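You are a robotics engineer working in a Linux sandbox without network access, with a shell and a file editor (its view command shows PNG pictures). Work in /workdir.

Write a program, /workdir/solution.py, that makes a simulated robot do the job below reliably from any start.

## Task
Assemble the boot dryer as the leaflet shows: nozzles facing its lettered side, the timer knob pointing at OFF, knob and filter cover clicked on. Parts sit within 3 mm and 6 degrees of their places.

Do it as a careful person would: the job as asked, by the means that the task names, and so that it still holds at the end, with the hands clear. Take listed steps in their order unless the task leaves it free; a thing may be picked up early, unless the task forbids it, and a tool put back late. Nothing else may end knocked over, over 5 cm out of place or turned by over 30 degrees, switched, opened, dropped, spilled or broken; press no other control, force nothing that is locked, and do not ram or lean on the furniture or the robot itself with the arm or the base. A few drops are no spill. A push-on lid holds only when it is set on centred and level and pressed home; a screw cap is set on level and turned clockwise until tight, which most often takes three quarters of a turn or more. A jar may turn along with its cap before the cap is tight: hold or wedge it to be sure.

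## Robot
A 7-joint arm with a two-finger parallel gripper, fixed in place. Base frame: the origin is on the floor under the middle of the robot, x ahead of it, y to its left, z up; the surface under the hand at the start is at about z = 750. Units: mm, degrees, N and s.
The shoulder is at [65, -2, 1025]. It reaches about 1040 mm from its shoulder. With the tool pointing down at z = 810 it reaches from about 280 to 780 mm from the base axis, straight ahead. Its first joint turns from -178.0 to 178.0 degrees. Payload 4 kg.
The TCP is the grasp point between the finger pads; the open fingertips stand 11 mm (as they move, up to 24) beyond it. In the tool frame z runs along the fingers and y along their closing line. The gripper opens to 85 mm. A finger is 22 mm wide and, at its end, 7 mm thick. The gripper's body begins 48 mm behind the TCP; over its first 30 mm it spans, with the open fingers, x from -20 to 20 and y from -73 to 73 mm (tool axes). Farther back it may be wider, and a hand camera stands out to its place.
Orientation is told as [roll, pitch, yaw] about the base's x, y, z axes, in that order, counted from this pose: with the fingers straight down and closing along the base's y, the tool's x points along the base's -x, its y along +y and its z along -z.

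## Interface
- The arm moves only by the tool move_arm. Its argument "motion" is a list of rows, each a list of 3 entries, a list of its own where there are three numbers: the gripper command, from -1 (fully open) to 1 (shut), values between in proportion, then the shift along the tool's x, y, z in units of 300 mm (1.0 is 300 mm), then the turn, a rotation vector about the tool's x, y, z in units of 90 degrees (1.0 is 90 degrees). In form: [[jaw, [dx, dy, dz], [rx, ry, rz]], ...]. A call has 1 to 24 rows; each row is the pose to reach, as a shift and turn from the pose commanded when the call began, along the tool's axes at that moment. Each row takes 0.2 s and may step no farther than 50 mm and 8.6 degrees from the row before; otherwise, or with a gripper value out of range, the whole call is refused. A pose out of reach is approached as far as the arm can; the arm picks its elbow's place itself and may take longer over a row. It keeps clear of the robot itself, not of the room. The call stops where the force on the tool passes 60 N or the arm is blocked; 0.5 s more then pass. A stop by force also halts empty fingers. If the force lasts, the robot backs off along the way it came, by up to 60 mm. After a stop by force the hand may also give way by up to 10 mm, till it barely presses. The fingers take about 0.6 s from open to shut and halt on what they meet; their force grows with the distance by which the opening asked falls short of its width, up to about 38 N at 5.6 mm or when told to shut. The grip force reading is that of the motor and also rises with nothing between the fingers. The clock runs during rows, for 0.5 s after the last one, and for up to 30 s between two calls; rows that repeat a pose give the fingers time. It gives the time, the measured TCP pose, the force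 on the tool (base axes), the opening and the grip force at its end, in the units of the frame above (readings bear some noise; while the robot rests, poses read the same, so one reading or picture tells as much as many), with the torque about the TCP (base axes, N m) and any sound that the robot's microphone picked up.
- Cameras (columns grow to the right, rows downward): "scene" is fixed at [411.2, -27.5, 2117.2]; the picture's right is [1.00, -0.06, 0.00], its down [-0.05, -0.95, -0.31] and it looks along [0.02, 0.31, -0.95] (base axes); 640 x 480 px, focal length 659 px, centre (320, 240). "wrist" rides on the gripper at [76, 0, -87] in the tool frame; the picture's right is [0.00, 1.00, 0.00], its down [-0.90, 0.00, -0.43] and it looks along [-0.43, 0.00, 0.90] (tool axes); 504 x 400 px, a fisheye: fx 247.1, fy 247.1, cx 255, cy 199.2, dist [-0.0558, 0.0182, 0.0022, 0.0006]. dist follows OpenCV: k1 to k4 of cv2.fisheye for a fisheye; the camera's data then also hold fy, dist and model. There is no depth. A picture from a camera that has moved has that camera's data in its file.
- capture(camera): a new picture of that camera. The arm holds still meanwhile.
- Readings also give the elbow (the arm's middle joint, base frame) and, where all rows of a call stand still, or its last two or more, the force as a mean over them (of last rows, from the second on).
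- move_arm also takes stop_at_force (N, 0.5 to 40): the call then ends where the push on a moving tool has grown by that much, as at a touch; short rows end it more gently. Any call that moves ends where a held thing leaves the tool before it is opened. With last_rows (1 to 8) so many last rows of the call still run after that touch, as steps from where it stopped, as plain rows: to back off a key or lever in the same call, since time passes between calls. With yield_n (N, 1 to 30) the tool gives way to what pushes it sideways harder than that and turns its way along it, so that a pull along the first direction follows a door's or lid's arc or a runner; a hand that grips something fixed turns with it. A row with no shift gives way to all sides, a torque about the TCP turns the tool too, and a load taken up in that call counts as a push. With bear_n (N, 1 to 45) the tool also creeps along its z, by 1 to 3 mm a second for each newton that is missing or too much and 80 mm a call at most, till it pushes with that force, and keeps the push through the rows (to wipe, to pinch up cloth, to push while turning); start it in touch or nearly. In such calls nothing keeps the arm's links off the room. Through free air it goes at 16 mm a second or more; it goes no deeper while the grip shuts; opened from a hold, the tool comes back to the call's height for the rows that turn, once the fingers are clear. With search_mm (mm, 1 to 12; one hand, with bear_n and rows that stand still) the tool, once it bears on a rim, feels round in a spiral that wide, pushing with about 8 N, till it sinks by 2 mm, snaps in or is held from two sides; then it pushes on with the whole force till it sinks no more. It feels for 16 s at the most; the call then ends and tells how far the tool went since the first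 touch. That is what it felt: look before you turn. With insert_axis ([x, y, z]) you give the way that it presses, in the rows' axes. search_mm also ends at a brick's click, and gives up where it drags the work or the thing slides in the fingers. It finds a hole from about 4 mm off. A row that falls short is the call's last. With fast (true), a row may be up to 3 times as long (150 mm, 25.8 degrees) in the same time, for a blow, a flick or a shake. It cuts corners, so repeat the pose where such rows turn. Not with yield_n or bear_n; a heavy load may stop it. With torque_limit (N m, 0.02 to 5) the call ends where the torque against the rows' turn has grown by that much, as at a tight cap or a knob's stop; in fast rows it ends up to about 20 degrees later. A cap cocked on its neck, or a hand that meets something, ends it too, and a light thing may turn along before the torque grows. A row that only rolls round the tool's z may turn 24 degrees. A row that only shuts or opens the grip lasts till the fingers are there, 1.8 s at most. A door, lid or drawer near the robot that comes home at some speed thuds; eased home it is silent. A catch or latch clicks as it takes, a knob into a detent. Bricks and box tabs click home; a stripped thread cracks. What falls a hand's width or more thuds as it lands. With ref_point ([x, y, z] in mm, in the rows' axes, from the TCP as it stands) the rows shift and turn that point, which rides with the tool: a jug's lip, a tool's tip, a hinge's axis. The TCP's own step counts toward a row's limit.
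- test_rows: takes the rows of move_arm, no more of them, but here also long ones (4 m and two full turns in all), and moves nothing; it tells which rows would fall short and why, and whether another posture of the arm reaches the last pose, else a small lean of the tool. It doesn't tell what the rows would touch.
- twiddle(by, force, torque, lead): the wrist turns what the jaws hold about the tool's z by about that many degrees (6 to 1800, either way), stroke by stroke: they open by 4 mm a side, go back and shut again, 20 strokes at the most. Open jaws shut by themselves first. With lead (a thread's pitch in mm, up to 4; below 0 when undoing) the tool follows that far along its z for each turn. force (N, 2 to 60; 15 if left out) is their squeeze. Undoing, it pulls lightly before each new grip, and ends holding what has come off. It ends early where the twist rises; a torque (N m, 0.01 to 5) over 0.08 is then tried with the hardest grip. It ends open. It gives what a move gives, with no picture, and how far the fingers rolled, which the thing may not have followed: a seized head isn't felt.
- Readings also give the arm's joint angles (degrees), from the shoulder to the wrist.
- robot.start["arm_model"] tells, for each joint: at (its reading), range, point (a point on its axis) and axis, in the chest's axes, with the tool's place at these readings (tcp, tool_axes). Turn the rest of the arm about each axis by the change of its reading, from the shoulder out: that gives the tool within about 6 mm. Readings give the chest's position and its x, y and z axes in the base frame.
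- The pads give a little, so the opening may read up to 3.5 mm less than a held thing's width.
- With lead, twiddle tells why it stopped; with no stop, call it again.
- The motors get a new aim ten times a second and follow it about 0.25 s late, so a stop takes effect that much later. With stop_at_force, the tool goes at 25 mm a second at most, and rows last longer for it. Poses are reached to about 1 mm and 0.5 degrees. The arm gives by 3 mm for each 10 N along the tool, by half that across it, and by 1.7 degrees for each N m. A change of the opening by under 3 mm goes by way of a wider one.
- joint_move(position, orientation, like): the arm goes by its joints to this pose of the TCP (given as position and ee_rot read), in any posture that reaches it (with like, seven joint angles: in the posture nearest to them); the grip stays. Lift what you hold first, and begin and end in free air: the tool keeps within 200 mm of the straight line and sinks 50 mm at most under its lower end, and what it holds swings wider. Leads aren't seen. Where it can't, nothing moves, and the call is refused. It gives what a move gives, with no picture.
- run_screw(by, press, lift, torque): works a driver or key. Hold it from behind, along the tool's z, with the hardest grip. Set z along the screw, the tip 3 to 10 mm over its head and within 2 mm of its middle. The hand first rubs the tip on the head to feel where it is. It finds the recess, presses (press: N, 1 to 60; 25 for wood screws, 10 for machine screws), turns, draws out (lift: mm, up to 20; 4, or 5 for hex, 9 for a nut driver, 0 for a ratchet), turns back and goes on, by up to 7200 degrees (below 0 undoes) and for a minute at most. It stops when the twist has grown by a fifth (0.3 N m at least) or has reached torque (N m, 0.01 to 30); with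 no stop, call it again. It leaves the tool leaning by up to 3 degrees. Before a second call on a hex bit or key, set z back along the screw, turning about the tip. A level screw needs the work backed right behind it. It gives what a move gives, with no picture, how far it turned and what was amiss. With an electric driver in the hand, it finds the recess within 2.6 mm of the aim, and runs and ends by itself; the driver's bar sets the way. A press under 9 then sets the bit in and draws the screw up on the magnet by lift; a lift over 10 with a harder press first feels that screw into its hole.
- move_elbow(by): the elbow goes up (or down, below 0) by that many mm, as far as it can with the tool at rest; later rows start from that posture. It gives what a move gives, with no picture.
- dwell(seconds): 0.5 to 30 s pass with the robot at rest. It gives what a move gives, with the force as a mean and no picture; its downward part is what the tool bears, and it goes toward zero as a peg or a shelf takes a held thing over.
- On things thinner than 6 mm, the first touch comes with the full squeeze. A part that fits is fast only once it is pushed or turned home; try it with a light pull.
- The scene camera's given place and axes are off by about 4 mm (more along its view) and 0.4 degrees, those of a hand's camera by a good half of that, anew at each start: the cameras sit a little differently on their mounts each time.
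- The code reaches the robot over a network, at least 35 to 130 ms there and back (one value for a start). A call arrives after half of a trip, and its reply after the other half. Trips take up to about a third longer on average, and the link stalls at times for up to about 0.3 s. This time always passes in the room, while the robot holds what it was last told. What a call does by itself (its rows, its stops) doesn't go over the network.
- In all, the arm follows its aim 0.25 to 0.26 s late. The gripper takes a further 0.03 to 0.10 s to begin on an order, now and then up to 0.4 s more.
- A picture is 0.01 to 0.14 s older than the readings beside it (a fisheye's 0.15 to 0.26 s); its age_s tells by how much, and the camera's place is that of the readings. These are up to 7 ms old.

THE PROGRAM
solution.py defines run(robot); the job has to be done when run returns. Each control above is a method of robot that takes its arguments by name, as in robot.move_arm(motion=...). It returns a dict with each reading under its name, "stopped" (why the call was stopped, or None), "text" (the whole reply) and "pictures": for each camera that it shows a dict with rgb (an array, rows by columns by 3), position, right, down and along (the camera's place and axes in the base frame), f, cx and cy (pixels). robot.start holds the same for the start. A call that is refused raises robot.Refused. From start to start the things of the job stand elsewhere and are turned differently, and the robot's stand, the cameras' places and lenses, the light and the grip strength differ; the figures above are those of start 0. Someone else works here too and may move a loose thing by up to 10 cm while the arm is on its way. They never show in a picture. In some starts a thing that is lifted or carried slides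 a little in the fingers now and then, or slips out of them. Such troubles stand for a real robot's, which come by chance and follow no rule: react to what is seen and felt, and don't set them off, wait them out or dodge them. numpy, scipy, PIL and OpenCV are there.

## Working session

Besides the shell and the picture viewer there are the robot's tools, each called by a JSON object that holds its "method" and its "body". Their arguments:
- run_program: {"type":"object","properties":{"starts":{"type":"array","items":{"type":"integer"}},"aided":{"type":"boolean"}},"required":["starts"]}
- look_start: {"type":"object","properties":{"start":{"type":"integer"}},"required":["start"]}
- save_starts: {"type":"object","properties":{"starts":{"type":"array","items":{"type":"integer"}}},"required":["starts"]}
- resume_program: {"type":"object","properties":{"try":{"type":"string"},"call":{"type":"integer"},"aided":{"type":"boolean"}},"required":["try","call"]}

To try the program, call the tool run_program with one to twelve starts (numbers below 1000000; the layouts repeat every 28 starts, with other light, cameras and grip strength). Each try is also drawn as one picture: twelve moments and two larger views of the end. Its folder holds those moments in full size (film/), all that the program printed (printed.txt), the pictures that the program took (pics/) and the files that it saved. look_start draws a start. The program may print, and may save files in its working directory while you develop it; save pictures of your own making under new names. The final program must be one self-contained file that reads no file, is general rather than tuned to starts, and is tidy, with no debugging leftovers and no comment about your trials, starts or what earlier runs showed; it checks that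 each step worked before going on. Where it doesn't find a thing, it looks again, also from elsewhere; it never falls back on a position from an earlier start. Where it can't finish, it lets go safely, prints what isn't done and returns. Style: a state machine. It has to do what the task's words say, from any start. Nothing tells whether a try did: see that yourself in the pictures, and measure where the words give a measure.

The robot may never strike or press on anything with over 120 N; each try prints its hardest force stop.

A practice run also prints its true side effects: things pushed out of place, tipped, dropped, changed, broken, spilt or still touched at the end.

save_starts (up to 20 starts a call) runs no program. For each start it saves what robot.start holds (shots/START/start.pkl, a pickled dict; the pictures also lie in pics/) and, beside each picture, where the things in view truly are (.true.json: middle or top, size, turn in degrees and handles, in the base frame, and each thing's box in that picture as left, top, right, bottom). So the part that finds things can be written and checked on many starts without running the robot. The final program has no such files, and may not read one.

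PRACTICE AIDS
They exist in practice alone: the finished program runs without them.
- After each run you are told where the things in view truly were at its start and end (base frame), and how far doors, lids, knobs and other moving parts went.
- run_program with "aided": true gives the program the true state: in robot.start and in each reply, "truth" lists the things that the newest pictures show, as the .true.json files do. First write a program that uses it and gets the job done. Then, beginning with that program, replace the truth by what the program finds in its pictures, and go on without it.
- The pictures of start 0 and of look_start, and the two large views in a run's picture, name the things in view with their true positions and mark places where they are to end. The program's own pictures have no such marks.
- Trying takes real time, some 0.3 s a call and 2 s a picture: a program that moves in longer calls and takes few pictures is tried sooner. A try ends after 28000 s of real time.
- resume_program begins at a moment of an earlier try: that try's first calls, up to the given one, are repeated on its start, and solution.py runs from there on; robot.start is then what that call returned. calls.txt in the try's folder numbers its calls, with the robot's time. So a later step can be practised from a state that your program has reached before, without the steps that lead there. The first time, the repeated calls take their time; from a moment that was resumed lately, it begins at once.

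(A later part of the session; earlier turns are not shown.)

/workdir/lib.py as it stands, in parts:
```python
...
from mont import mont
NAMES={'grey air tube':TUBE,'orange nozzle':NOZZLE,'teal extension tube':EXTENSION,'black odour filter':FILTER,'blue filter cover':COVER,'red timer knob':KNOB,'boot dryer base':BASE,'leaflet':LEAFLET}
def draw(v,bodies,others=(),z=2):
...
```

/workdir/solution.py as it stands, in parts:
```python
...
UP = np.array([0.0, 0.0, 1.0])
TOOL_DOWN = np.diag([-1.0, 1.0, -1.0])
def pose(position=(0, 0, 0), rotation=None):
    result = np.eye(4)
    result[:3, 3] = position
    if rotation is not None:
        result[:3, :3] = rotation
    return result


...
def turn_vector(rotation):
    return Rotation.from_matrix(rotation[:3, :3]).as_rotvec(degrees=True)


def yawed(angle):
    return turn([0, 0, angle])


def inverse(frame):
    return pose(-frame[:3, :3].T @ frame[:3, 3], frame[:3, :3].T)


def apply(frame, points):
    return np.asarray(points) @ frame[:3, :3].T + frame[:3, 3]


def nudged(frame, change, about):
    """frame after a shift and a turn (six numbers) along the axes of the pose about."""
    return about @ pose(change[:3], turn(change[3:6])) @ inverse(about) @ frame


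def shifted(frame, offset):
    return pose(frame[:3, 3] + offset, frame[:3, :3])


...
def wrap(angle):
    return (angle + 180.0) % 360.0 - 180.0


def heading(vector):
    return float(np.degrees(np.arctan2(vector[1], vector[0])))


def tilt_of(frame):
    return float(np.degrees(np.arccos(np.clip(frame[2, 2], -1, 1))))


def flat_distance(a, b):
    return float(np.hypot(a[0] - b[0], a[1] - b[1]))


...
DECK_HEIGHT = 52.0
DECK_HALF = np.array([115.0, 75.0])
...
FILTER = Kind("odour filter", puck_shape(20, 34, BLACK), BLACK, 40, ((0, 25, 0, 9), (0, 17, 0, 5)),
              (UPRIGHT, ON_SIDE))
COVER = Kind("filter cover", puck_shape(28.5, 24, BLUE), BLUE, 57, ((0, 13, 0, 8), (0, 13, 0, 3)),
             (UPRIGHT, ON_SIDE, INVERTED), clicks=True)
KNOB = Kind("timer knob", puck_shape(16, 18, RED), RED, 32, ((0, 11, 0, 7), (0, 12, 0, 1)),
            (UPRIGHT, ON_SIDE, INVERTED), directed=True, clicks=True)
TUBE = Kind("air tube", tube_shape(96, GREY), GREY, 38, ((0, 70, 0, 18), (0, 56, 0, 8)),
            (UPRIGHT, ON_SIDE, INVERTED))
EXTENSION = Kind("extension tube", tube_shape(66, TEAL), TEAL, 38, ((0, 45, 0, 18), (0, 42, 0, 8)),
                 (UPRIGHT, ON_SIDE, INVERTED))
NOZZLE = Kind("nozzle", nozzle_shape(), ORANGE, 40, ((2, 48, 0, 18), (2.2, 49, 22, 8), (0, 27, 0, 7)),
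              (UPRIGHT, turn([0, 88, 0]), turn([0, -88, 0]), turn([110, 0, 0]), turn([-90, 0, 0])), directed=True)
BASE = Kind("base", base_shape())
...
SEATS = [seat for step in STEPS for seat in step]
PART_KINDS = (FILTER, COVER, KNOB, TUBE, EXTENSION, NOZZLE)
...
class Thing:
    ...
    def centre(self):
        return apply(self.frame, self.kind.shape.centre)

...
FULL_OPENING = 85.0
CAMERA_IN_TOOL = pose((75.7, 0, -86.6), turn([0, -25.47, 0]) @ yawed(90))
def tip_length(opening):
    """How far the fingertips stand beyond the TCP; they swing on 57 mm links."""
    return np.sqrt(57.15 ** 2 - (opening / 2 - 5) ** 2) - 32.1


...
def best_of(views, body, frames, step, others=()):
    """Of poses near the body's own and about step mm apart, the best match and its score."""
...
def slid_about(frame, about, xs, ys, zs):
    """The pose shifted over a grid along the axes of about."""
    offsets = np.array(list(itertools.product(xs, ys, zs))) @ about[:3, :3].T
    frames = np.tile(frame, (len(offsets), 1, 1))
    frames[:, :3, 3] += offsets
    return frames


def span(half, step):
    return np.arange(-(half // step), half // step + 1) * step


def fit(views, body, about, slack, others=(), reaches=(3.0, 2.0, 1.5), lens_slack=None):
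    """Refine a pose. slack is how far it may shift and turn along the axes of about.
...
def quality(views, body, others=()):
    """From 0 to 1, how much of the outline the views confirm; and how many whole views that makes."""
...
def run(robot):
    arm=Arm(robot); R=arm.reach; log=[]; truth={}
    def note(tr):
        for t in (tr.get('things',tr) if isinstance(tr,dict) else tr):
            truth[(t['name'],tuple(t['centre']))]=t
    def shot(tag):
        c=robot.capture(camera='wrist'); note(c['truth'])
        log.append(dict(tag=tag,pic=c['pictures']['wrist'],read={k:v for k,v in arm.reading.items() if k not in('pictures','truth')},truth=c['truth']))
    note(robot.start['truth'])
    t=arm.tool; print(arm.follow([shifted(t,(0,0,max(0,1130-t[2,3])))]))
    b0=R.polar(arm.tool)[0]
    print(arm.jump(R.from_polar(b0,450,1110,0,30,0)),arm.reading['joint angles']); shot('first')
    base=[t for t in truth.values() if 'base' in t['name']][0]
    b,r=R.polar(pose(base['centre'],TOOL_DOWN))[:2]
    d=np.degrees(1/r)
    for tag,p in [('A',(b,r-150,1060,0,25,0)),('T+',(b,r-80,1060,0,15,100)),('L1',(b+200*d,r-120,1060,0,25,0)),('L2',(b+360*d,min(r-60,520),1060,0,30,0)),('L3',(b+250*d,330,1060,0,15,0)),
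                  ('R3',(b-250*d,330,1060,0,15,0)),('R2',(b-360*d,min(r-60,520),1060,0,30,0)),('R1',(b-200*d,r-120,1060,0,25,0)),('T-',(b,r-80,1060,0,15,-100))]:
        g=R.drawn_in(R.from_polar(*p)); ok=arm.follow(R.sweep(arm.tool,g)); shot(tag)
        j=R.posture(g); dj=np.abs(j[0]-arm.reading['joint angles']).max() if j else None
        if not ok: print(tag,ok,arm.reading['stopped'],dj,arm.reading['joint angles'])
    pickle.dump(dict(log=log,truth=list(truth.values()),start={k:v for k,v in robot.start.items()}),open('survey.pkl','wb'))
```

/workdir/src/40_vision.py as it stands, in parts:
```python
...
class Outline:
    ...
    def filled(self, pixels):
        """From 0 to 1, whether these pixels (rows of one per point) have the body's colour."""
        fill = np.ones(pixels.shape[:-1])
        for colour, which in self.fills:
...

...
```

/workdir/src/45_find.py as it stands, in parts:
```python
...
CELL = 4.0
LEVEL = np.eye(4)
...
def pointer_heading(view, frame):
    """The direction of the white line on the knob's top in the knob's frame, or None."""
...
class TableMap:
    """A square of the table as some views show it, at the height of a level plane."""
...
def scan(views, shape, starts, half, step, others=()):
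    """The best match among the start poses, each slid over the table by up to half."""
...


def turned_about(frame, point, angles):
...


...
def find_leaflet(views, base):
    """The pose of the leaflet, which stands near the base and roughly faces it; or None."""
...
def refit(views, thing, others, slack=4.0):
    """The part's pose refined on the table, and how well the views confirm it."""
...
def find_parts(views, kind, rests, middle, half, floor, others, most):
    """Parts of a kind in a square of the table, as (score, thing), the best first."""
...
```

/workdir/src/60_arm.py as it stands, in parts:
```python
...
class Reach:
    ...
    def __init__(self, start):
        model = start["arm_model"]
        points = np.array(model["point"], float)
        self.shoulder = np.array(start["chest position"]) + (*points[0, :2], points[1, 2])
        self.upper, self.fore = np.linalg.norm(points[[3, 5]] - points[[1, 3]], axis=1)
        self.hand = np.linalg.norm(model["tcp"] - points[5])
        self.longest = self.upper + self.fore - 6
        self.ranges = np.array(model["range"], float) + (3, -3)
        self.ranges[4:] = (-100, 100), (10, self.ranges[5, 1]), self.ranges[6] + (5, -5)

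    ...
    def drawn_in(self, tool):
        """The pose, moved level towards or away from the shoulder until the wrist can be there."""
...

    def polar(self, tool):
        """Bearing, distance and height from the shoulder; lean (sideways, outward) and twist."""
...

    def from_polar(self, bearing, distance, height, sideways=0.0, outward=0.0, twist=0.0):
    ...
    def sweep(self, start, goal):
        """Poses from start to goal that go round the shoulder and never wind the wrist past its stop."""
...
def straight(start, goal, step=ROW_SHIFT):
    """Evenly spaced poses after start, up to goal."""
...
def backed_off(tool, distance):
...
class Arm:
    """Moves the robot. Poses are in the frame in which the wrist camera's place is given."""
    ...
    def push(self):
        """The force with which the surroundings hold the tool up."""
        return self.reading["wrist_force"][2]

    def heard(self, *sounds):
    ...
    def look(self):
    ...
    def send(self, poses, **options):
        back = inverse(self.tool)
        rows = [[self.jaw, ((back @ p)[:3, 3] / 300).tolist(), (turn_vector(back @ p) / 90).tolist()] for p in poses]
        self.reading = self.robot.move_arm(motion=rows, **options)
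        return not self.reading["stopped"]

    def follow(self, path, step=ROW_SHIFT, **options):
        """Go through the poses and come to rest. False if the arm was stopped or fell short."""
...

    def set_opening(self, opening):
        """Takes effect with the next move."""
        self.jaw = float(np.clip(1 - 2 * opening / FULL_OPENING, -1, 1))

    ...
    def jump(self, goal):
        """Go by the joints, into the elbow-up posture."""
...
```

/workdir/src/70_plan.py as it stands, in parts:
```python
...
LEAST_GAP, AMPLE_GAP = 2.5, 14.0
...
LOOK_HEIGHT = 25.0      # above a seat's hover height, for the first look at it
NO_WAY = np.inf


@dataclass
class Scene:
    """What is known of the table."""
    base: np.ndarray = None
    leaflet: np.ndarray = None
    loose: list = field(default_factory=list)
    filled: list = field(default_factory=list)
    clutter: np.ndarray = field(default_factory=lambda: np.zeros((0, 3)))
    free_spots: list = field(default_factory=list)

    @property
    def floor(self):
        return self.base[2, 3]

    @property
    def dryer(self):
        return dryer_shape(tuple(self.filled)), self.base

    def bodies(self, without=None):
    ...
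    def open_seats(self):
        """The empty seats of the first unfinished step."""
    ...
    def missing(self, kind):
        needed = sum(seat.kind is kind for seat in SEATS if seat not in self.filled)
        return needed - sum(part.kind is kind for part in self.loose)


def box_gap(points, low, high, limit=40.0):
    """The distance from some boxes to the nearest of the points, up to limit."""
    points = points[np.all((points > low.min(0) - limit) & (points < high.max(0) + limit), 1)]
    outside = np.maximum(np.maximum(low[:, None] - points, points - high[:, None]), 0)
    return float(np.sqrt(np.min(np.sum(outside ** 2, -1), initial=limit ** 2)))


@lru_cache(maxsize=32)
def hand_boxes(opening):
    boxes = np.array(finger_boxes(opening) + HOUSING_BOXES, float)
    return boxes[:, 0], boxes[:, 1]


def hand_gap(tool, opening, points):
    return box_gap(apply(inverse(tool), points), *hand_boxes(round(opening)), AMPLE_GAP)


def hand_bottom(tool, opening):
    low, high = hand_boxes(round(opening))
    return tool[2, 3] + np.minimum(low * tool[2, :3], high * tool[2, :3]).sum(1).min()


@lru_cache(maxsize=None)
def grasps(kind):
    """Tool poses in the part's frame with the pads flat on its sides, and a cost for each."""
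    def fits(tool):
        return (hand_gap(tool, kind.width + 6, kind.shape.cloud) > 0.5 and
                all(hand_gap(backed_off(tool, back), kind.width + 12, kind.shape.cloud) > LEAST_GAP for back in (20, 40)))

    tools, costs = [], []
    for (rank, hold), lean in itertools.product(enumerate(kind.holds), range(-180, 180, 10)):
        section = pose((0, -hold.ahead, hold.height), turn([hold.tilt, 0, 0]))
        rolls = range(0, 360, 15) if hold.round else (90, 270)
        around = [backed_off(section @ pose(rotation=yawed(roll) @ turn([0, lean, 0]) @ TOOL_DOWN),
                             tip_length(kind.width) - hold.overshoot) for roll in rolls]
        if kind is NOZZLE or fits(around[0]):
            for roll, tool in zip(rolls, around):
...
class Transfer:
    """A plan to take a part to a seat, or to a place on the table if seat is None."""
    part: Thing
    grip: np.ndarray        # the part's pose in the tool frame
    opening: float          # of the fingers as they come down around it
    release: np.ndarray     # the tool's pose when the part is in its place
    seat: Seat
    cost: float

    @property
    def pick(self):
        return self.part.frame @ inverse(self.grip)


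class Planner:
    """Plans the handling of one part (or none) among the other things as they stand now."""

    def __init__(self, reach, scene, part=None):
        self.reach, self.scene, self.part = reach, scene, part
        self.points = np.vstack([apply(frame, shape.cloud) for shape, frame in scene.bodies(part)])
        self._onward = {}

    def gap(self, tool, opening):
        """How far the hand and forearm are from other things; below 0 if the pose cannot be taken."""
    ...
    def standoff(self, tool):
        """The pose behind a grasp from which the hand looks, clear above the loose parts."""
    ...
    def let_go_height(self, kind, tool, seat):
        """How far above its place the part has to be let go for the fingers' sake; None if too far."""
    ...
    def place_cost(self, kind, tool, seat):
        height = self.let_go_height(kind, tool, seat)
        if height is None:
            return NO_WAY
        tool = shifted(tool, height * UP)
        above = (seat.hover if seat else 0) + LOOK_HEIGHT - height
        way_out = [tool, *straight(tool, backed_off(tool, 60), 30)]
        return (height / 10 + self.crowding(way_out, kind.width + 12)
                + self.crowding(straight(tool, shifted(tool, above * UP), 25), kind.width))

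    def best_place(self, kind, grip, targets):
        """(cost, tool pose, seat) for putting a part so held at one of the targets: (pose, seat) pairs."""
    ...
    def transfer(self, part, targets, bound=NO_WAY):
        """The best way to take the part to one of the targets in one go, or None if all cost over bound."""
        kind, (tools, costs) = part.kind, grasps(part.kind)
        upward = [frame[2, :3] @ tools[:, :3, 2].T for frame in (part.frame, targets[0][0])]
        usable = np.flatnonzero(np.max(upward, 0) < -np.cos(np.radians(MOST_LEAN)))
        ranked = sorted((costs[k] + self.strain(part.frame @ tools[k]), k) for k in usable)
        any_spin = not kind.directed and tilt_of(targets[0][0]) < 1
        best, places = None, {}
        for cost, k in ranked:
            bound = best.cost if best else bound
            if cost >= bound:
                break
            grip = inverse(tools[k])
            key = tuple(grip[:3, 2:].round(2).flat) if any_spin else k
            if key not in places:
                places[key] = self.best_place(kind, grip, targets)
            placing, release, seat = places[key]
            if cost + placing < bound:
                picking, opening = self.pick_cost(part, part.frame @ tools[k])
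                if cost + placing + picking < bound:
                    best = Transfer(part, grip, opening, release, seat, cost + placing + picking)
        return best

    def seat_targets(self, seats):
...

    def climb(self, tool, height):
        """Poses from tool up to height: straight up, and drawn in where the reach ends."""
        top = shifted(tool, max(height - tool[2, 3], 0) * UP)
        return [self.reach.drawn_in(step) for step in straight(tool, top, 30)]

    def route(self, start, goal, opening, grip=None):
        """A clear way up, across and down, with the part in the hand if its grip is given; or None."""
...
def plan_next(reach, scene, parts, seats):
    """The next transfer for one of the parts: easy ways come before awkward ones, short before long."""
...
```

```bash
cd /workdir && python - <<'EOF'
p='src/70_plan.py'; s=open(p).read()
s=s.replace('''    release: np.ndarray     # the tool's pose when the part is in its place
''','''    goal: np.ndarray        # the part's pose in its place
''')
s=s.replace('''        return self.part.frame @ inverse(self.grip)
''','''        return self.part.frame @ inverse(self.grip)

    @property
    def release(self):
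        return self.goal @ inverse(self.grip)

    @property
    def hover(self):
        return shifted(self.release, hover_height(self.seat) * UP)
''')
s=s.replace('''@dataclass
class Transfer:''','''def hover_height(seat):
    return (seat.hover if seat else 5) + LOOK_HEIGHT


@dataclass
class Transfer:''')
s=s.replace("above = (seat.hover if seat else 0) + LOOK_HEIGHT - height","above = hover_height(seat) - height")
s=s.replace("Transfer(part, grip, opening, release, seat,","Transfer(part, grip, opening, release @ grip, seat,")
s=s.replace("way_out = [tool, *straight(tool, backed_off(tool, 60), 30)]","way_out = [tool, *straight(tool, backed_off(tool, WITHDRAWAL), 30)]")
s=s.replace("NO_WAY = np.inf\n","WITHDRAWAL = 60.0       # of the open hand from a part that it has let go\nNO_WAY = np.inf\n")
s=s.replace('''    def climb(''','''    def viewpoints(self, target, distance, styles):
        """Free tool poses that look at target, one for each (sideways lean, outward lean, twist)."""
        bearing = heading(target - self.reach.shoulder)
        aim = CAMERA_IN_TOOL[:3, 3] + turn([0, -14, 0]) @ UP * distance
        for style in styles:
            rotation = self.reach.from_polar(bearing, 0, 0, *style)[:3, :3]
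            tool = self.reach.drawn_in(pose(target - rotation @ aim, rotation))
            lifted = (self.reach.drawn_in(shifted(tool, rise * UP)) for rise in range(0, 250, 40))
            tool = next((tool for tool in lifted if self.gap(tool, FULL_OPENING) >= AMPLE_GAP), None)
            if tool is not None:
                yield tool

    def climb(''')
open(p,'w').write(s)

p='src/45_find.py'; s=open(p).read()
s+='''def find_dryer(views, dryer, others):
    """The pose of a dryer that has been moved some way from where it was; or None."""
    shape, before = dryer
    starts = [start for place in slid_about(before, LEVEL, span(120, 60), span(120, 60), [0])
              for start in turned_about(place, place[:3, 3], span(48, 6))]
    frame = scan(views, shape, starts, 30, 6, others)[0]
    frame = scan(views, shape, turned_about(frame, frame[:3, 3], span(4, 2)), 9, 3, others)[0]
    frame = fit(views, (shape, frame), frame, [5, 5, 0.3, 0, 0, 3], others)
    return frame if quality(views, (shape, frame), others)[0] > 0.45 else None


def measure_grip(view, kind, grip):
    """The pose in the tool frame of a part that was held with this grip and may have slid."""
    pads = view.tool @ pose((0, 0, tip_length(kind.width) - 12))
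    slack = [3, 0.4, 3, 0.7, 2, 2 if kind is NOZZLE else 0]
    start = view.tool @ grip
    swung = [nudged(start, [0, 0, 0, 0, angle, 0], pads) for angle in span(12, 4)]
    slid = max((best_of([view], (kind.shape, frame), slid_about(frame, pads, span(12, 2), [0], span(18, 2)), 2)
                for frame in swung), key=lambda match: match[1])[0]
    fits = [fit([view], (kind.shape, frame), pads, slack) for frame in (start, slid)]
    scores = [quality([view], (kind.shape, frame))[0] for frame in fits]
    best = int(scores[1] > scores[0] + 0.08)
    return inverse(view.tool) @ fits[best], scores[best]


'''
open(p,'w').write(s)
EOF
cat > src/80_job.py <<'EOF'
# ----------------------------------------------------------------------------
# The job, as a state machine. Each state is a method that returns the next state.
# ----------------------------------------------------------------------------

TABLE_HEIGHT = 750.0
SURVEY_HEIGHT = 315.0           # of the TCP over the table; clears the leaflets
SURVEY_HALF = 520.0
CONVINCING, DOUBTFUL = 0.48, 0.27
AIM_TOLERANCE = 3.0
MOST_SETBACKS = 12              # for one seat


class State(Enum):
    UNFOLD = auto()
    FIND_BASE = auto()
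    SURVEY = auto()
    CHOOSE = auto()
    SEARCH = auto()
    FIND_DRYER = auto()
    APPROACH = auto()
    GRASP = auto()
    CARRY = auto()
    ALIGN = auto()
    LOWER = auto()
    TURN = auto()
    RELEASE = auto()
    INSPECT = auto()
    REVIEW = auto()
    GIVE_UP = auto()
    WITHDRAW = auto()
    DONE = auto()


class Assembly:
    def __init__(self, robot):
        self.arm, self.scene = Arm(robot), Scene()
        self.reach = self.arm.reach
        self.move = None
        self.holding = False
        self.views = []
        self.hints = []
        self.setbacks = 0
        self.reviews = 0

    def run(self):
        state = State.UNFOLD
        while state is not State.DONE:
            try:
                state = getattr(self, state.name.lower())()
            except self.arm.robot.Refused as refusal:
                ending = state in (State.GIVE_UP, State.WITHDRAW)
                state = State.DONE if ending else self.setback(f"a call was refused: {refusal}", State.GIVE_UP)

    # ---- helpers -----------------------------------------------------------

    def setback(self, what, then):
        print(f"Setback: {what}.")
        self.setbacks += 1
        return then if self.setbacks <= MOST_SETBACKS else State.GIVE_UP

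    def planner(self):
        return Planner(self.reach, self.scene, self.move.part if self.holding else None)

    def travel(self, goal):
        opening = self.move.part.kind.width if self.holding else FULL_OPENING * (1 - self.arm.jaw) / 2
        path = self.planner().route(self.arm.tool, goal, opening, self.move.grip if self.holding else None)
        arrived = path is not None and self.arm.follow(path)
        if arrived:
            self.arm.raise_elbow()
        return arrived

    def look_at(self, target, distance, styles):
        views = []
        if not self.holding:
            self.arm.set_opening(FULL_OPENING)
        for tool in self.planner().viewpoints(target, distance, styles):
            if self.travel(tool):
                views.append(self.arm.look())
        return views

    def look_from_above(self, *polar):
        goal = self.reach.drawn_in(self.reach.from_polar(*polar))
        if not self.arm.follow(self.reach.sweep(self.arm.tool, goal)):
            self.arm.jump(goal)
        return self.arm.look()

    def adopt(self, views, middle, half, rests):
        """Add missing parts that the views show; note doubtful ones as places to look at."""
        scene = self.scene
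        for kind in (NOZZLE, COVER, EXTENSION, TUBE, FILTER, KNOB):
            if scene.missing(kind) <= 0:
                continue
            found = find_parts(views, kind, kind.rests[:rests], middle, half, scene.floor, scene.bodies(), 12)
            for score, part in sorted(found, key=lambda f: flat_distance(f[1].centre, middle) / 2000 - f[0]):
                if scene.missing(kind) > 0 and score > DOUBTFUL and scene.has_room_for(part):
                    if score > CONVINCING:
                        part.aim_known = kind is not KNOB
                        scene.loose.append(part)
                    else:
                        self.hints.append(part.centre)

    def lose(self, part, *places):
        self.scene.loose.remove(part)
        self.hints = [*places, part.centre]

    def parts_in_place(self, view, focus):
        """Check the loose parts around focus against a new picture, and forget those that have gone."""
        scene, unchanged = self.scene, True
        for part in [part for part in scene.loose if flat_distance(part.centre, focus) < 190]:
            if self.holding and part is self.move.part:
                continue
            frame, score, seen = refit([view], part, scene.bodies(part) + self.held_bodies(view))
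            if seen > 0.6 and score < DOUBTFUL:
                print(f"The {part.kind.name} is no longer where it was.")
                self.lose(part)
                unchanged = False
        return unchanged

    def held_bodies(self, view):
        return [(self.move.part.kind.shape, view.tool @ self.move.grip)] if self.holding else []

    def dryer_in_place(self, view, about=None):
        """Check the dryer against a new picture; with about, also refine its pose around that point."""
        scene = self.scene
        others = scene.bodies(self.move.part if self.holding else None)[1:] + self.held_bodies(view)
        pivot = scene.base if about is None else pose(about)
        frame = fit([view], scene.dryer, pivot, [3, 3, 0, 0, 0, 1], others)
        score, seen = quality([view], (scene.dryer[0], frame), others)
        if about is not None and score > CONVINCING:
            self.move.goal = frame @ inverse(scene.base) @ self.move.goal
            scene.base = frame
        return score > CONVINCING if about is not None else score > DOUBTFUL or seen < 0.5

    def still_holding(self):
        if self.arm.opening > self.move.part.kind.width - 8:
            return True
        self.holding = False
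        self.lose(self.move.part, np.r_[self.arm.tool[:2, 3], self.scene.floor])
        return False

    def dropped(self):
        return self.setback(f"the {self.move.part.kind.name} slipped out of the fingers", State.CHOOSE)

    def back_away(self, distance=WITHDRAWAL):
        self.arm.follow([self.reach.drawn_in(backed_off(self.arm.tool, distance))])

    def seated_pose(self, views, seat, others):
        """The pose of the part in a seat, or None if the views do not show it there."""
        kind, frame = seat.kind, self.scene.base @ seat.frame
        if kind is NOZZLE:
            frame = scan(views, kind.shape, turned_about(frame, frame[:3, 3], span(40, 5)), 0, 2, others)[0]
        frame = fit(views, (kind.shape, frame), frame, [0.6, 0.6, 0.6, 0.3, 0.3, 5 * (kind is NOZZLE)], others)
        score, seen = quality(views, (kind.shape, frame), others)
        if score < DOUBTFUL and seen > 0.5:
            return None
        aims = [pointer_heading(view, frame) for view in views] if kind is KNOB else []
        aims = [wrap(aim + 90) for aim in aims if aim is not None]
        return frame @ pose(rotation=yawed(np.median(aims))) if aims else frame

    def verdict(self, views, seat):
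        """Whether the seat holds its part the right way round; if not, the part counts as loose."""
        scene = self.scene
        frame = self.seated_pose(views, seat, scene.bodies())
        if frame is None:
            self.hints = [apply(scene.base, seat.frame[:3, 3])]
            return f"the {seat.kind.name} is not in its seat"
        askew = wrap(heading(frame[:, 0]) - heading(scene.base[:, 0]))
        if seat.kind.directed and abs(askew) > AIM_TOLERANCE:
            scene.loose.append(Thing(seat.kind, frame))
            return f"the {seat.kind.name} is turned by {askew:.0f} degrees"
        return None

    # ---- states ------------------------------------------------------------

    def unfold(self):
        """Rise above everything on the table and turn the camera outward."""
        arm = self.arm
        arm.look()
        arm.follow([shifted(arm.tool, max(TABLE_HEIGHT + SURVEY_HEIGHT + 60 - arm.tool[2, 3], 0) * UP)])
        bearing = self.reach.polar(arm.tool)[0]
        for distance in (450, 400, 500):
            if arm.jump(self.reach.from_polar(bearing, distance, TABLE_HEIGHT + SURVEY_HEIGHT + 50, 0, 30)):
                break
        return State.FIND_BASE

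    def find_base(self):
        bearing = self.reach.polar(self.arm.tool)[0]
        for outward, change in itertools.product((30, 45), (0, 35, -35, -70, 70, 105, -105)):
            view = self.look_from_above(np.clip(bearing + change, -165, 165), 450, TABLE_HEIGHT + SURVEY_HEIGHT + 30,
                                        0, outward)
            self.scene.base = find_base([view], TABLE_HEIGHT)
            if self.scene.base is not None:
                return State.SURVEY
        return self.setback("the base was not found", State.GIVE_UP)

    def survey(self):
        """Look all round the base, calibrate the camera on it, and map the table."""
        scene, lens = self.scene, self.arm.lens
        bearing, distance = self.reach.polar(scene.base @ pose(rotation=TOOL_DOWN))[:2]
        aside, height = np.degrees(220 / distance), scene.floor + SURVEY_HEIGHT
        views = [self.look_from_above(bearing + side * aside, reach, height, 0, outward, twist)
                 for side, reach, outward, twist in (
                     (0, distance - 80, 15, 100), (1, distance - 120, 25, 0), (1.2, 330, 15, 0), (-1.2, 330, 15, 0),
                     (-1, distance - 120, 25, 0), (0, distance - 80, 15, -100), (0, distance - 150, 25, 0))]
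        base = find_base(views[-1:], scene.floor)
        if base is None:
            return self.setback("the base is no longer where it was", State.FIND_BASE)

        def calibrate(frame, pictures):
            return fit(pictures, (BASE.shape, frame), frame, [20, 20, 10, 0, 0, 10], reaches=(5, 3, 2, 1.5, 1.5),
                       lens_slack=[3, 3, 3, 0.4, 0.4, 0.4, 0.5])

        scene.base = calibrate(base, views)
        scene.leaflet = find_leaflet([views[k] for k in (0, 1, 4, 5)], scene.base)
        scene.base = calibrate(scene.base, views + self.look_at(
            apply(scene.base, (0, 0, DECK_HEIGHT)), 230, ((0, 30, 0), (20, 10, 120), (-20, 10, -120))))
        if quality(views, scene.dryer)[0] < 0.6:
            lens[:] = 0
            return self.setback("the pictures of the base do not agree", State.SURVEY)
        self.adopt(views, scene.base[:3, 3], SURVEY_HALF, 1)
        scene.map_table(TableMap(views, scene.base[:3, 3], SURVEY_HALF, scene.floor, scene.bodies()[:2]))
        return State.CHOOSE

    def choose(self):
        """Pick the next seat in the leaflet's order, and a part and a grasp for it."""
        scene, seats = self.scene, self.scene.open_seats()
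        if not seats:
            return State.REVIEW
        kind = seats[0].kind
        parts = [part for part in scene.loose if part.kind is kind]
        if not parts or self.hints and any(scene.missing(other) > 0 for other in PART_KINDS):
            return State.SEARCH

        def remoteness(point):
            return flat_distance(point, self.reach.shoulder)

        def place(seat):
            return apply(scene.base, seat.frame[:3, 3])

        in_the_way = [part for part in parts if scene.on_deck(part.centre)]
        if in_the_way:
            parts, seat = in_the_way[:1], min(seats, key=lambda s: flat_distance(place(s), in_the_way[0].centre))
        else:
            parts, seat = sorted(parts, key=lambda p: -remoteness(p.centre)), max(seats, key=lambda s: remoteness(place(s)))
        self.move = plan_next(self.reach, scene, parts, [seat])
        if self.move is None:
            return self.setback(f"there is no way to take the {kind.name} to its place", State.GIVE_UP)
        return State.APPROACH

    def search(self):
        """Look for missing parts: first where they were last seen, then all round the base."""
        scene = self.scene
        around = [apply(scene.base, yawed(angle) @ (radius, 0, 0))
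                  for radius in (230, 430) for angle in range(0, 360, 45)]
        if self.hints:
            around.sort(key=lambda place: flat_distance(place, self.hints[0]))
        visited = []
        while any(scene.missing(kind) > 0 for kind in PART_KINDS) and (self.hints or around):
            target = np.r_[(self.hints or around).pop(0)[:2], scene.floor]
            if 200 < flat_distance(target, self.reach.shoulder) < 1000 and all(flat_distance(target, v) > 50 for v in visited):
                visited.append(target)
                views = self.look_at(target, 320, ((0, 25, 0), (15, 10, 100), (-15, 10, -100)))
                if views:
                    if not self.dryer_in_place(views[0]):
                        return State.FIND_DRYER
                    self.adopt(views, target, 260, None)
        self.hints = []
        kind = scene.open_seats()[0].kind
        if all(part.kind is not kind for part in scene.loose):
            return self.setback(f"the {kind.name} was not found", State.GIVE_UP)
        return State.CHOOSE

    def find_dryer(self):
        scene = self.scene
        for distance, styles in ((380, ((0, 25, 0), (0, 15, 100))), (450, ((0, 35, 0), (0, 15, -100)))):
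            views = self.look_at(apply(scene.base, (0, 0, DECK_HEIGHT)), distance, styles)
            frame = find_dryer(views, scene.dryer, [b for view in views for b in self.held_bodies(view)])
            if frame is not None:
                if self.holding and self.move.seat:
                    self.move.goal = frame @ inverse(scene.base) @ self.move.goal
                scene.base = frame
                return self.setback("the dryer had to be found again", State.CARRY if self.holding else State.CHOOSE)
        return self.setback("the dryer was not found again", State.GIVE_UP)

    def approach(self):
        """Go to just behind the grasp and check the part and its neighbours from there."""
        move, part, scene = self.move, self.move.part, self.scene
        self.arm.set_opening(move.opening)
        if not self.travel(self.planner().standoff(move.pick)):
            self.back_away()
            return self.setback(f"the way to the {part.kind.name} is blocked", State.CHOOSE)
        view = self.arm.look()
        if not self.dryer_in_place(view):
            return State.FIND_DRYER
        if not self.parts_in_place(view, part.centre):
            return self.setback("things have moved", State.CHOOSE)
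        planned, self.views = part.frame, [view]
        part.frame = refit(self.views, part, scene.bodies(part))[0]
        if part.kind is KNOB and part.upright:
            aim = pointer_heading(view, part.frame)
            if aim is None:
                scene.set_aside(part)
                self.hints = [scene.base[:3, 3]]
                return self.setback("this red thing has no pointer", State.CHOOSE)
            part.frame, part.aim_known = part.frame @ pose(rotation=yawed(aim + 90)), True
        change = inverse(planned) @ part.frame
        if np.linalg.norm(change[:3, 3]) > 5 or np.linalg.norm(turn_vector(change)) > 5:
            return State.CHOOSE
        return State.GRASP

    def grasp(self):
        arm, move, part = self.arm, self.move, self.move.part
        if not arm.follow([move.pick], 10, stop_at_force=6):
            self.scene.note_obstacle(arm.tool, move.opening)
            self.back_away()
            return self.setback(f"the fingers met something beside the {part.kind.name}", State.CHOOSE)
        view = arm.look()
        others = self.scene.bodies(part)
        part.frame = refit(self.views + [view], part, others)[0]
        if quality([view], part.body, others)[0] < DOUBTFUL:
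            self.back_away()
            self.lose(part)
            return self.setback(f"the {part.kind.name} is not between the fingers", State.CHOOSE)
        if np.linalg.norm(move.pick[:3, 3] - arm.tool[:3, 3]) > 1.2:
            arm.follow([move.pick], 3, stop_at_force=6)
        arm.grip(0)
        if abs(arm.opening - part.kind.width) > 5:
            arm.grip(move.opening)
            self.back_away()
            self.lose(part)
            return self.setback(f"the fingers did not close on the {part.kind.name} as they should", State.CHOOSE)
        grip = inverse(arm.tool) @ part.frame
        grip[1, 3] = move.grip[1, 3]
        move.grip, self.holding = grip, True
        in_its_seat = move.seat and np.linalg.norm(part.frame[:3, 3] - move.goal[:3, 3]) < 3 and part.upright
        return State.TURN if in_its_seat else State.CARRY

    def carry(self):
        arrived = self.travel(self.move.hover)
        if not self.still_holding():
            return self.dropped()
        if not arrived:
            self.arm.follow([self.reach.drawn_in(shifted(self.arm.tool, 40 * UP))])
            return self.setback("the way to the place is blocked", State.CARRY)
        return State.ALIGN

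    def align(self):
        """Measure the part in the hand and its place in one picture, and bring the one over the other."""
        arm, move, kind = self.arm, self.move, self.move.part.kind
        for _ in range(4):
            view = arm.look()
            move.grip = measure_grip(view, kind, move.grip)[0]
            if move.seat and not self.dryer_in_place(view, move.goal[:3, 3]):
                return State.FIND_DRYER
            if self.planner().place_cost(kind, move.release, move.seat) == NO_WAY:
                return self.replace()
            off = inverse(move.hover) @ arm.tool
            if np.linalg.norm(off[:3, 3]) < 2.5 and np.linalg.norm(turn_vector(off)) < 2.5:
                return State.LOWER
            arm.follow([move.hover])
            if not self.still_holding():
                return self.dropped()
        return State.LOWER

    def replace(self):
        """Find another way to put down a part that the hand no longer holds as planned."""
        move, planner = self.move, self.planner()
        choices = [planner.seat_targets([move.seat])] if move.seat else []
        for targets in (*choices, *([(stopover.frame, None)] for stopover in planner.stopovers)):
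            cost, tool, seat = planner.best_place(move.part.kind, move.grip, targets)
            if tool is not None:
                move.goal, move.seat = tool @ move.grip, seat
                return self.setback(f"the {move.part.kind.name} has shifted in the fingers", State.CARRY)
        return self.setback(f"the {move.part.kind.name} cannot be put down as it is held", State.GIVE_UP)

    def lower(self):
        """Feel the part down into its seat, or onto the table."""
        arm, move, kind, seat = self.arm, self.move, self.move.part.kind, self.move.seat
        end = shifted(move.release, (self.planner().let_go_height(kind, move.release, seat) or 0) * UP)
        arm.settle(shifted(move.release, (seat.hover if seat else 5) * UP))
        if not self.still_holding():
            return self.dropped()

        def remaining():
            return arm.tool[2, 3] - end[2, 3]

        arm.follow([shifted(end, -1.5 * UP)], 1.5, stop_at_force=5)
        if seat and remaining() > 3 + 2 * kind.clicks:
            arm.feel_down(8, 5)
        if seat and kind.clicks and remaining() < 6:
            clicked = arm.heard("snap", "click")
            for force in (14, 20, 26):
                if not clicked:
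                    arm.follow([shifted(arm.tool, -(0.3 * force + 1) * UP)], 1, stop_at_force=force - max(arm.push, 0))
                    clicked = arm.heard("snap", "click")
            home = clicked
        else:
            home = remaining() < 3
        if not self.still_holding():
            return self.dropped()
        if home or not seat:
            return State.RELEASE
        arm.follow([move.hover], 10)
        return self.setback(f"the {kind.name} did not go home", State.ALIGN) if self.still_holding() else self.dropped()

    def turn(self):
        """Turn a seated part about its axis to where it should point."""
        move = self.move
        angle = wrap(heading(move.goal[:, 0]) - heading(move.part.frame[:, 0]))
        steps = np.linspace(0, angle, int(abs(angle) / 3) + 2)[1:]
        self.arm.follow(turned_about(self.arm.tool, move.part.frame[:3, 3], steps), torque_limit=0.5)
        return State.RELEASE

    def release(self):
        arm, move = self.arm, self.move
        move.part.frame = arm.tool @ move.grip
        arm.ease_off()
        arm.grip(move.part.kind.width + 12)
        self.holding = False
        self.back_away()
        return State.INSPECT

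    def inspect(self):
        move, part, scene = self.move, self.move.part, self.scene
        view = self.arm.look()
        if move.seat is None:
            part.frame = move.goal
            part.frame = refit([view], part, scene.bodies(part))[0]
            self.setbacks += 1
            return State.CHOOSE if self.setbacks <= MOST_SETBACKS else State.GIVE_UP
        scene.loose.remove(part)
        fault = self.verdict([view], move.seat)
        if fault:
            return self.setback(fault, State.CHOOSE)
        scene.filled.append(move.seat)
        self.setbacks = 0
        print(f"Fitted: {part.kind.name} ({len(scene.filled)} of {len(SEATS)}).")
        return State.CHOOSE

    def review(self):
        """Look the finished dryer over from two sides."""
        scene = self.scene
        self.reviews += 1
        views = self.look_at(apply(scene.base, (0, 0, 130)), 280, ((0, 35, 0), (15, 15, 100), (-15, 15, -100)))
        if views and not self.dryer_in_place(views[0]):
            return State.FIND_DRYER
        for seat in reversed(SEATS):
            if seat.kind in (NOZZLE, KNOB, COVER):
                scene.filled.remove(seat)
                fault = self.verdict(views, seat)
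                if fault:
                    return self.setback(fault, State.CHOOSE if self.reviews < 4 else State.GIVE_UP)
                scene.filled.append(seat)
        print("The boot dryer is assembled.")
        return State.WITHDRAW

    def give_up(self):
        """Set down what the hand holds, and tell what is left."""
        arm, scene = self.arm, self.scene
        if self.holding:
            spots = self.planner().spots
            if spots:
                self.travel(self.reach.drawn_in(pose((*spots[0][:2], scene.floor + 150), arm.tool[:3, :3])))
            arm.follow([shifted(arm.tool, (scene.floor - arm.tool[2, 3]) * UP)], 3, stop_at_force=4)
            arm.ease_off()
            arm.grip(self.move.part.kind.width + 12)
            self.holding = False
            self.back_away()
        print("Not done: " + ", ".join(seat.kind.name for seat in SEATS if seat not in scene.filled) + ".")
        return State.WITHDRAW

    def withdraw(self):
        if self.scene.base is not None:
            bearing = heading(self.scene.base[:3, 3] - self.reach.shoulder)
            self.travel(self.reach.from_polar(bearing, 380, self.scene.floor + SURVEY_HEIGHT + 50, 0, 20))
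        return State.DONE


def run(robot):
    Assembly(robot).run()
EOF
python - <<'EOF'
p='/workdir/src/60_arm.py'; s=open(p).read()
s=s.replace('''    def set_opening(''','''    def settle(self, goal):
        """Go to a near pose, and correct until the tool is within half a millimetre of it."""
        for _ in range(4):
            if not self.follow([goal], 10, stop_at_force=8) or flat_distance(self.tool[:3, 3], goal[:3, 3]) < 0.5:
                break

    def feel_down(self, force, radius):
        """Bear down on a rim and feel round until the held thing sinks in."""
        self.send([self.tool] * 4, bear_n=force, search_mm=radius, insert_axis=(-self.tool[2, :3]).tolist())

    def ease_off(self):
        """Rise until the tool hardly presses; the arm gives by 0.3 mm for each newton."""
        if self.push > 2:
            self.follow([shifted(self.tool, 0.3 * self.push * UP)])

    def raise_elbow(self):
        posture = self.reach.posture(self.tool)
        sag = 0 if posture is None else posture[1][2] - self.reading["elbow"][2]
        if sag > 30:
            self.reading = self.robot.move_elbow(by=float(sag))

    def set_opening(''')
open(p,'w').write(s)
p='/workdir/src/70_plan.py'; s=open(p).read()
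s=s.replace('''        return needed - sum(part.kind is kind for part in self.loose)
''','''        return needed - sum(part.kind is kind for part in self.loose)

    def on_deck(self, point):
        return bool(np.all(np.abs(apply(inverse(self.base), point)[:2]) < DECK_HALF + 5))

    def has_room_for(self, part):
        """Whether a part could be there, given what else is known to be on the table."""
        taken = [other.centre for other in self.loose] + self.strangers
        return not self.on_deck(part.centre) and all(flat_distance(part.centre, place) > 30 for place in taken)

    def set_aside(self, part):
        """Treat something that was taken for a part as clutter."""
        self.loose.remove(part)
        self.strangers.append(part.centre)
        self.clutter = np.vstack([self.clutter, apply(part.frame, part.kind.shape.cloud)])

    def note_obstacle(self, tool, opening):
        tips = [(0, side * (opening / 2 + 4), tip_length(opening)) for side in (-1, 1)]
        self.clutter = np.vstack([self.clutter, apply(tool, tips)])

    def map_table(self, table):
        """Note the things that are no part of the kit, and the places where a part can be set down."""
        def disc(radius):
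            return cv2.getStructuringElement(cv2.MORPH_ELLIPSE, (2 * int(radius / CELL) + 1,) * 2)

        covered = np.zeros(table.times_seen.shape, np.uint8)
        for part in self.loose:
            cells = (apply(part.frame, part.kind.shape.corners) - table.points[0, 0])[:, :2] / CELL
            cv2.fillConvexPoly(covered, cv2.convexHull(cells.round().astype(np.int32)), 1)
        bare, covered = table.bare(), cv2.dilate(covered, disc(14)) > 0
        labels = cv2.connectedComponents(cv2.erode(np.uint8(bare), disc(4)))[1]
        near_base = (np.linalg.norm(table.points - self.base[:3, 3], axis=-1) < 200) & (labels > 0)
        top = np.uint8(labels == np.bincount(labels[near_base], minlength=2)[1:].argmax() + 1)
        outline = cv2.fillConvexPoly(np.zeros_like(top), cv2.convexHull(cv2.findNonZero(top)), 1) > 0
        strange = cv2.morphologyEx(np.uint8(outline & ~bare & ~covered & (table.times_seen > 1)), cv2.MORPH_OPEN, disc(8))
        self.clutter = table.points[strange > 0] + 35 * UP
        roomy = cv2.erode(np.uint8((cv2.dilate(top, disc(4)) > 0) | covered & outline), disc(60), borderValue=0)
        self.free_spots = list(table.points[::5, ::5][roomy[::5, ::5] > 0])
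''')
s=s.replace('''    free_spots: list = field(default_factory=list)
''','''    strangers: list = field(default_factory=list)
    free_spots: list = field(default_factory=list)
''')
open(p,'w').write(s)
EOF
cat > exp/shim.py <<'EOF'


# ---- development shim ----
import pickle as _pk, time as _time, traceback as _tb
_NAMES={'grey air tube':TUBE,'orange nozzle':NOZZLE,'teal extension tube':EXTENSION,'black odour filter':FILTER,'blue filter cover':COVER,'red timer knob':KNOB}
class _Rec:
    def __init__(s,robot):
        s._r=robot; s.start=robot.start; s.Refused=robot.Refused; s.log=[('start',None,robot.start,None)]; s.job=None; s.truth=None; s.state=None
    def __getattr__(s,name):
        def call(**kw):
            r=getattr(s._r,name)(**kw); j=s.job
            ctx=dict(state=s.state)
            if name=='capture':
                s.truth=r.get('truth')
                ctx.update(lens=j.arm.lens.copy(),width=j.arm.opening,base=j.scene.base,leaflet=j.scene.leaflet,filled=[SEATS.index(x) for x in j.scene.filled],loose=[(PART_KINDS.index(p.kind),p.frame) for p in j.scene.loose],holding=j.holding,
                           move=j.move and dict(kind=PART_KINDS.index(j.move.part.kind),frame=j.move.part.frame,grip=j.move.grip,goal=j.move.goal,seat=j.move.seat and SEATS.index(j.move.seat)))
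            else:
                extra=[l for l in r['text'].split('\n') if l.split(':')[0] not in('clock','position','ee_rot','wrist_force','wrist_torque','width','gripper_force','joint angles','elbow','chest position','chest axes','mean force') and not l.startswith('joints allow') and l.strip()]
                if extra or r['stopped'] or name!='move_arm' or s.state in('lower','turn'):
                    m=j.move
                    print('      #%d'%len(s.log),name,{k:v for k,v in kw.items() if k in('stop_at_force','bear_n')},'t%.0f'%r['clock'],'F',r['wrist_force'],'w',r['width'],extra or r['stopped'] or '',
                          np.round(r['position']+j.arm.offset-m.release[:3,3],1) if m and s.state=='lower' else '')
            s.log.append((name,kw,r,ctx)); return r
        return call
def _true_err(rec,kind,frame):
    T=[t for t in rec.truth or [] if _NAMES.get(t['name']) is kind]
    if not T: return ''
    c=apply(frame,(0,-9.5,41.5) if kind is NOZZLE else (0,0,kind.shape.centre[2]))
    t=min(T,key=lambda t:np.linalg.norm(c-t['centre']))
    return 'err %s yaw %s tilt %.1f/%s'%(np.round(c-t['centre'],1),'%.0f'%wrap(heading(frame[:,0])-t['yaw']) if kind.directed else '-',tilt_of(frame),t['tilt'])
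def run(robot):
    np.set_printoptions(suppress=True,linewidth=200)
    rec=_Rec(robot); job=rec.job=Assembly(rec); G=globals()
    def traced(name):
        f=getattr(job,name)
        def g():
            rec.state=name; t=_time.process_time(); r=f(); dt=_time.process_time()-t; m=job.move
            if name=='survey': print('   lens',job.arm.lens.round(2),'base',job.scene.base[:3,3].round(1),round(heading(job.scene.base[:,0]),1),'leaflet',job.scene.leaflet is not None,'parts',len(job.scene.loose),'spots',len(job.scene.free_spots),'clutter',len(job.scene.clutter))
            if name=='choose' and r is State.APPROACH: print('   plan',m.part.kind.name,m.part.centre.round(),'tilt %.0f'%tilt_of(m.part.frame),'->',m.seat.at if m.seat else m.goal[:3,3].round(),'cost %.1f lean %.0f/%.0f'%(m.cost,180-tilt_of(m.pick),180-tilt_of(m.release)),'open',m.opening,'#%d'%len(rec.log))
            if dt>6 or name in('search','find_dryer','give_up','turn','review'): print('   ',name,'->',r.name,'%.0fs cpu'%dt,'#%d'%len(rec.log))
            return r
        setattr(job,name,g)
    for st in State:
        if st is not State.DONE: traced(st.name.lower())
    mg=measure_grip
    def _mg(view,kind,grip):
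        r=mg(view,kind,grip); pads=pose((0,0,tip_length(kind.width)-12)); d=inverse(pads)@r[0]@inverse(grip)@pads
        print('      grip',d[:3,3].round(1),turn_vector(d).round(1),'q %.2f'%r[1],_true_err(rec,kind,view.tool@r[0]),'| prior',_true_err(rec,kind,view.tool@grip),'#%d'%(len(rec.log)-1)); return r
    G['measure_grip']=_mg
    try: job.run()
    except Exception: _tb.print_exc(); print(_tb.format_exc())
    finally:
        G['measure_grip']=mg
        _pk.dump(rec.log,open('log.pkl','wb'))
    print('clock',job.arm.reading['clock'],'cpu %.0f'%_time.process_time())
EOF
cat > build.sh <<'EOF'
#!/bin/bash
cd /workdir; cat src/*.py > solution.py
if [ "$1" = dev ]; then cat exp/shim.py $2 >> solution.py; fi
python -m py_compile solution.py && wc -l solution.py
EOF
chmod +x build.sh; ./build.sh dev; python -m pyflakes solution.py 2>&1 | head
```

```text
1886 solution.py
python3.13: No module named pyflakes
```

{"method": "run_program", "body": {"starts": [0], "aided": true}}

```text
start 0: the program ran to its end; ended at 222 s after 90 calls; force stops 0; side effects: none; picture: runs/012_start0/film.png
truly, at the start (base frame, mm): boot dryer base middle [438.0, 453.0, 787.0], turned 128.0 degrees; grey air tube middle [250.0, 680.0, 798.0], turned 147.0 degrees; orange nozzle middle [159.0, 489.0, 792.0], turned -135.0 degrees; grey air tube middle [720.0, 314.0, 798.0], turned -25.0 degrees; orange nozzle middle [516.0, 101.0, 792.0], turned 133.0 degrees; grey air tube middle [260.0, 517.0, 798.0], turned -61.0 degrees; teal extension tube middle [103.0, 455.0, 783.0], turned -38.0 degrees; orange nozzle middle [198.0, 619.0, 792.0], turned -129.0 degrees; grey air tube middle [618.0, 363.0, 798.0], turned -145.0 degrees; teal extension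 tube middle [317.0, 317.0, 783.0], turned 34.0 degrees; orange nozzle middle [544.0, 180.0, 792.0], turned -146.0 degrees; black odour filter middle [286.0, 412.0, 767.0], turned -24.0 degrees; blue filter cover middle [421.0, 186.0, 762.0], turned -1.0 degrees; red timer knob middle [236.0, 317.0, 759.0], turned -126.0 degrees
truly, at the end (base frame, mm): boot dryer base middle [438.0, 453.0, 787.0], turned 128.0 degrees; grey air tube middle [250.0, 680.0, 798.0], turned 147.0 degrees; orange nozzle middle [159.0, 489.0, 792.0], turned -135.0 degrees; grey air tube middle [720.0, 314.0, 798.0], turned -25.0 degrees; orange nozzle middle [516.0, 101.0, 792.0], turned 133.0 degrees; grey air tube middle [260.0, 517.0, 798.0], turned -61.0 degrees; teal extension tube middle [103.0, 455.0, 783.0], turned -38.0 degrees; orange nozzle middle [198.0, 619.0, 792.0], turned -129.0 degrees; grey air tube middle [618.0, 363.0, 798.0], turned -145.0 degrees; teal extension tube middle [317.0, 317.0, 783.0], turned 34.0 degrees; orange nozzle middle [544.0, 180.0, 792.0], turned -146.0 degrees; blue filter cover middle [410.0, 431.0, 828.0], turned -8.0 degrees; red timer knob middle [301.0, 410.0, 759.0], turned 44.0 degrees
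4 #28
      grip [-0.5  0.   0.1] [-0.2  0.5 -0. ] q 0.58 err [ 0.2  0.2 -1. ] yaw - tilt 0.5/0 | prior err [ 0.3  0.5 -0.9] yaw - tilt 0.1/0 #36
      grip [-0.1 -0.  -0. ] [-0.1  0.2 -0. ] q 0.57 err [-0.4  0.3 -0.5] yaw - tilt 0.1/1 | prior err [-0.5  0.3 -0.6] yaw - tilt 0.2/1 #38
      #39 move_arm {'stop_at_force': 8} t90 F [0.1, 0.1, 0.5] w 39.6  [-1.7  0.8 28. ]
      #40 move_arm {'stop_at_force': 8} t92 F [0.1, -0.3, -0.3] w 39.6  [ 0.5  0.7 26.9]
      #41 move_arm {'stop_at_force': 8} t93 F [1.4, -1.0, 0.6] w 39.6  [-0.5  0.7 28.2]
      #42 move_arm {'stop_at_force': 8} t94 F [0.4, 0.6, -0.4] w 39.6  [ 0.3 -0.4 28.3]
      #43 move_arm {'stop_at_force': 5} t98 F [0.1, 1.1, 1.0] w 39.6  [ 0.  -0.4  2.4]
Fitted: odour filter (1 of 13).
   plan filter cover [421. 187. 762.] tilt 0 -> (0, 36) cost 0.9 lean 0/0 open 81 #47
      grip [ 0.9 -0.1 -0.1] [-0.4 -1.8 -0. ] q 0.50 err [ 0.2  1.4 -0.7] yaw - tilt 1.9/0 | prior err [-0.4  1.1 -0.8] yaw - tilt 0.2/0 #54
      grip [ 0.1 -0.1  0. ] [-0.3 -0.6 -0. ] q 0.53 err [ 0.3  0.7 -0.8] yaw - tilt 0.8/2 | prior err [ 0.2  0.7 -0.7] yaw - tilt 0.2/2 #56
      #57 move_arm {'stop_at_force': 8} t122 F [0.0, -0.1, -0.1] w 56.6  [ 0.2  0.5 26. ]
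      #58 move_arm {'stop_at_force': 8} t124 F [-0.5, 0.2, -0.2] w 56.6  [ 0.2 -0.4 27.1]
      #59 move_arm {'stop_at_force': 5} t128 F [0.8, 2.3, 0.4] w 56.2 ['heard: snap', "stopped in row 21: the force on the tool changed by as much as was asked; the commanded pose now lies on the row's line, as far along as the tool got"] [-0.2  0.3  0.2]
Fitted: filter cover (2 of 13).
   plan timer knob [236. 318. 758.] tilt 0 -> (0, -40) cost 1.0 lean 0/0 open 56 #63
   plan timer knob [236. 318. 757.] tilt 0 -> (0, -40) cost 1.0 lean 0/0 open 56 #65
      #67 move_elbow {} t146 F [0.0, -0.1, 0.3] w 56.0  
      #73 move_arm {} t157 F [-0.4, -0.1, 0.1] w 0.0 ['heard: thud', 'stopped in row 16: the held thing left the tool; the commanded pose is now the measured one'] 
Setback: the timer knob slipped out of the fingers.
    search -> CHOOSE 1s cpu #81
   plan timer knob [301. 412. 758.] tilt 0 -> (0, -40) cost 1.0 lean 0/0 open 56 #81
Setback: this red thing has no pointer.
    search -> CHOOSE 1s cpu #90
Setback: there is no way to take the timer knob to its place.
    choose -> GIVE_UP 17s cpu #90
Not done: timer knob, air tube, air tube, air tube, air tube, extension tube, extension tube, nozzle, nozzle, nozzle, nozzle.
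    give_up -> WITHDRAW 0s cpu #90
clock 221.8 cpu 44
```

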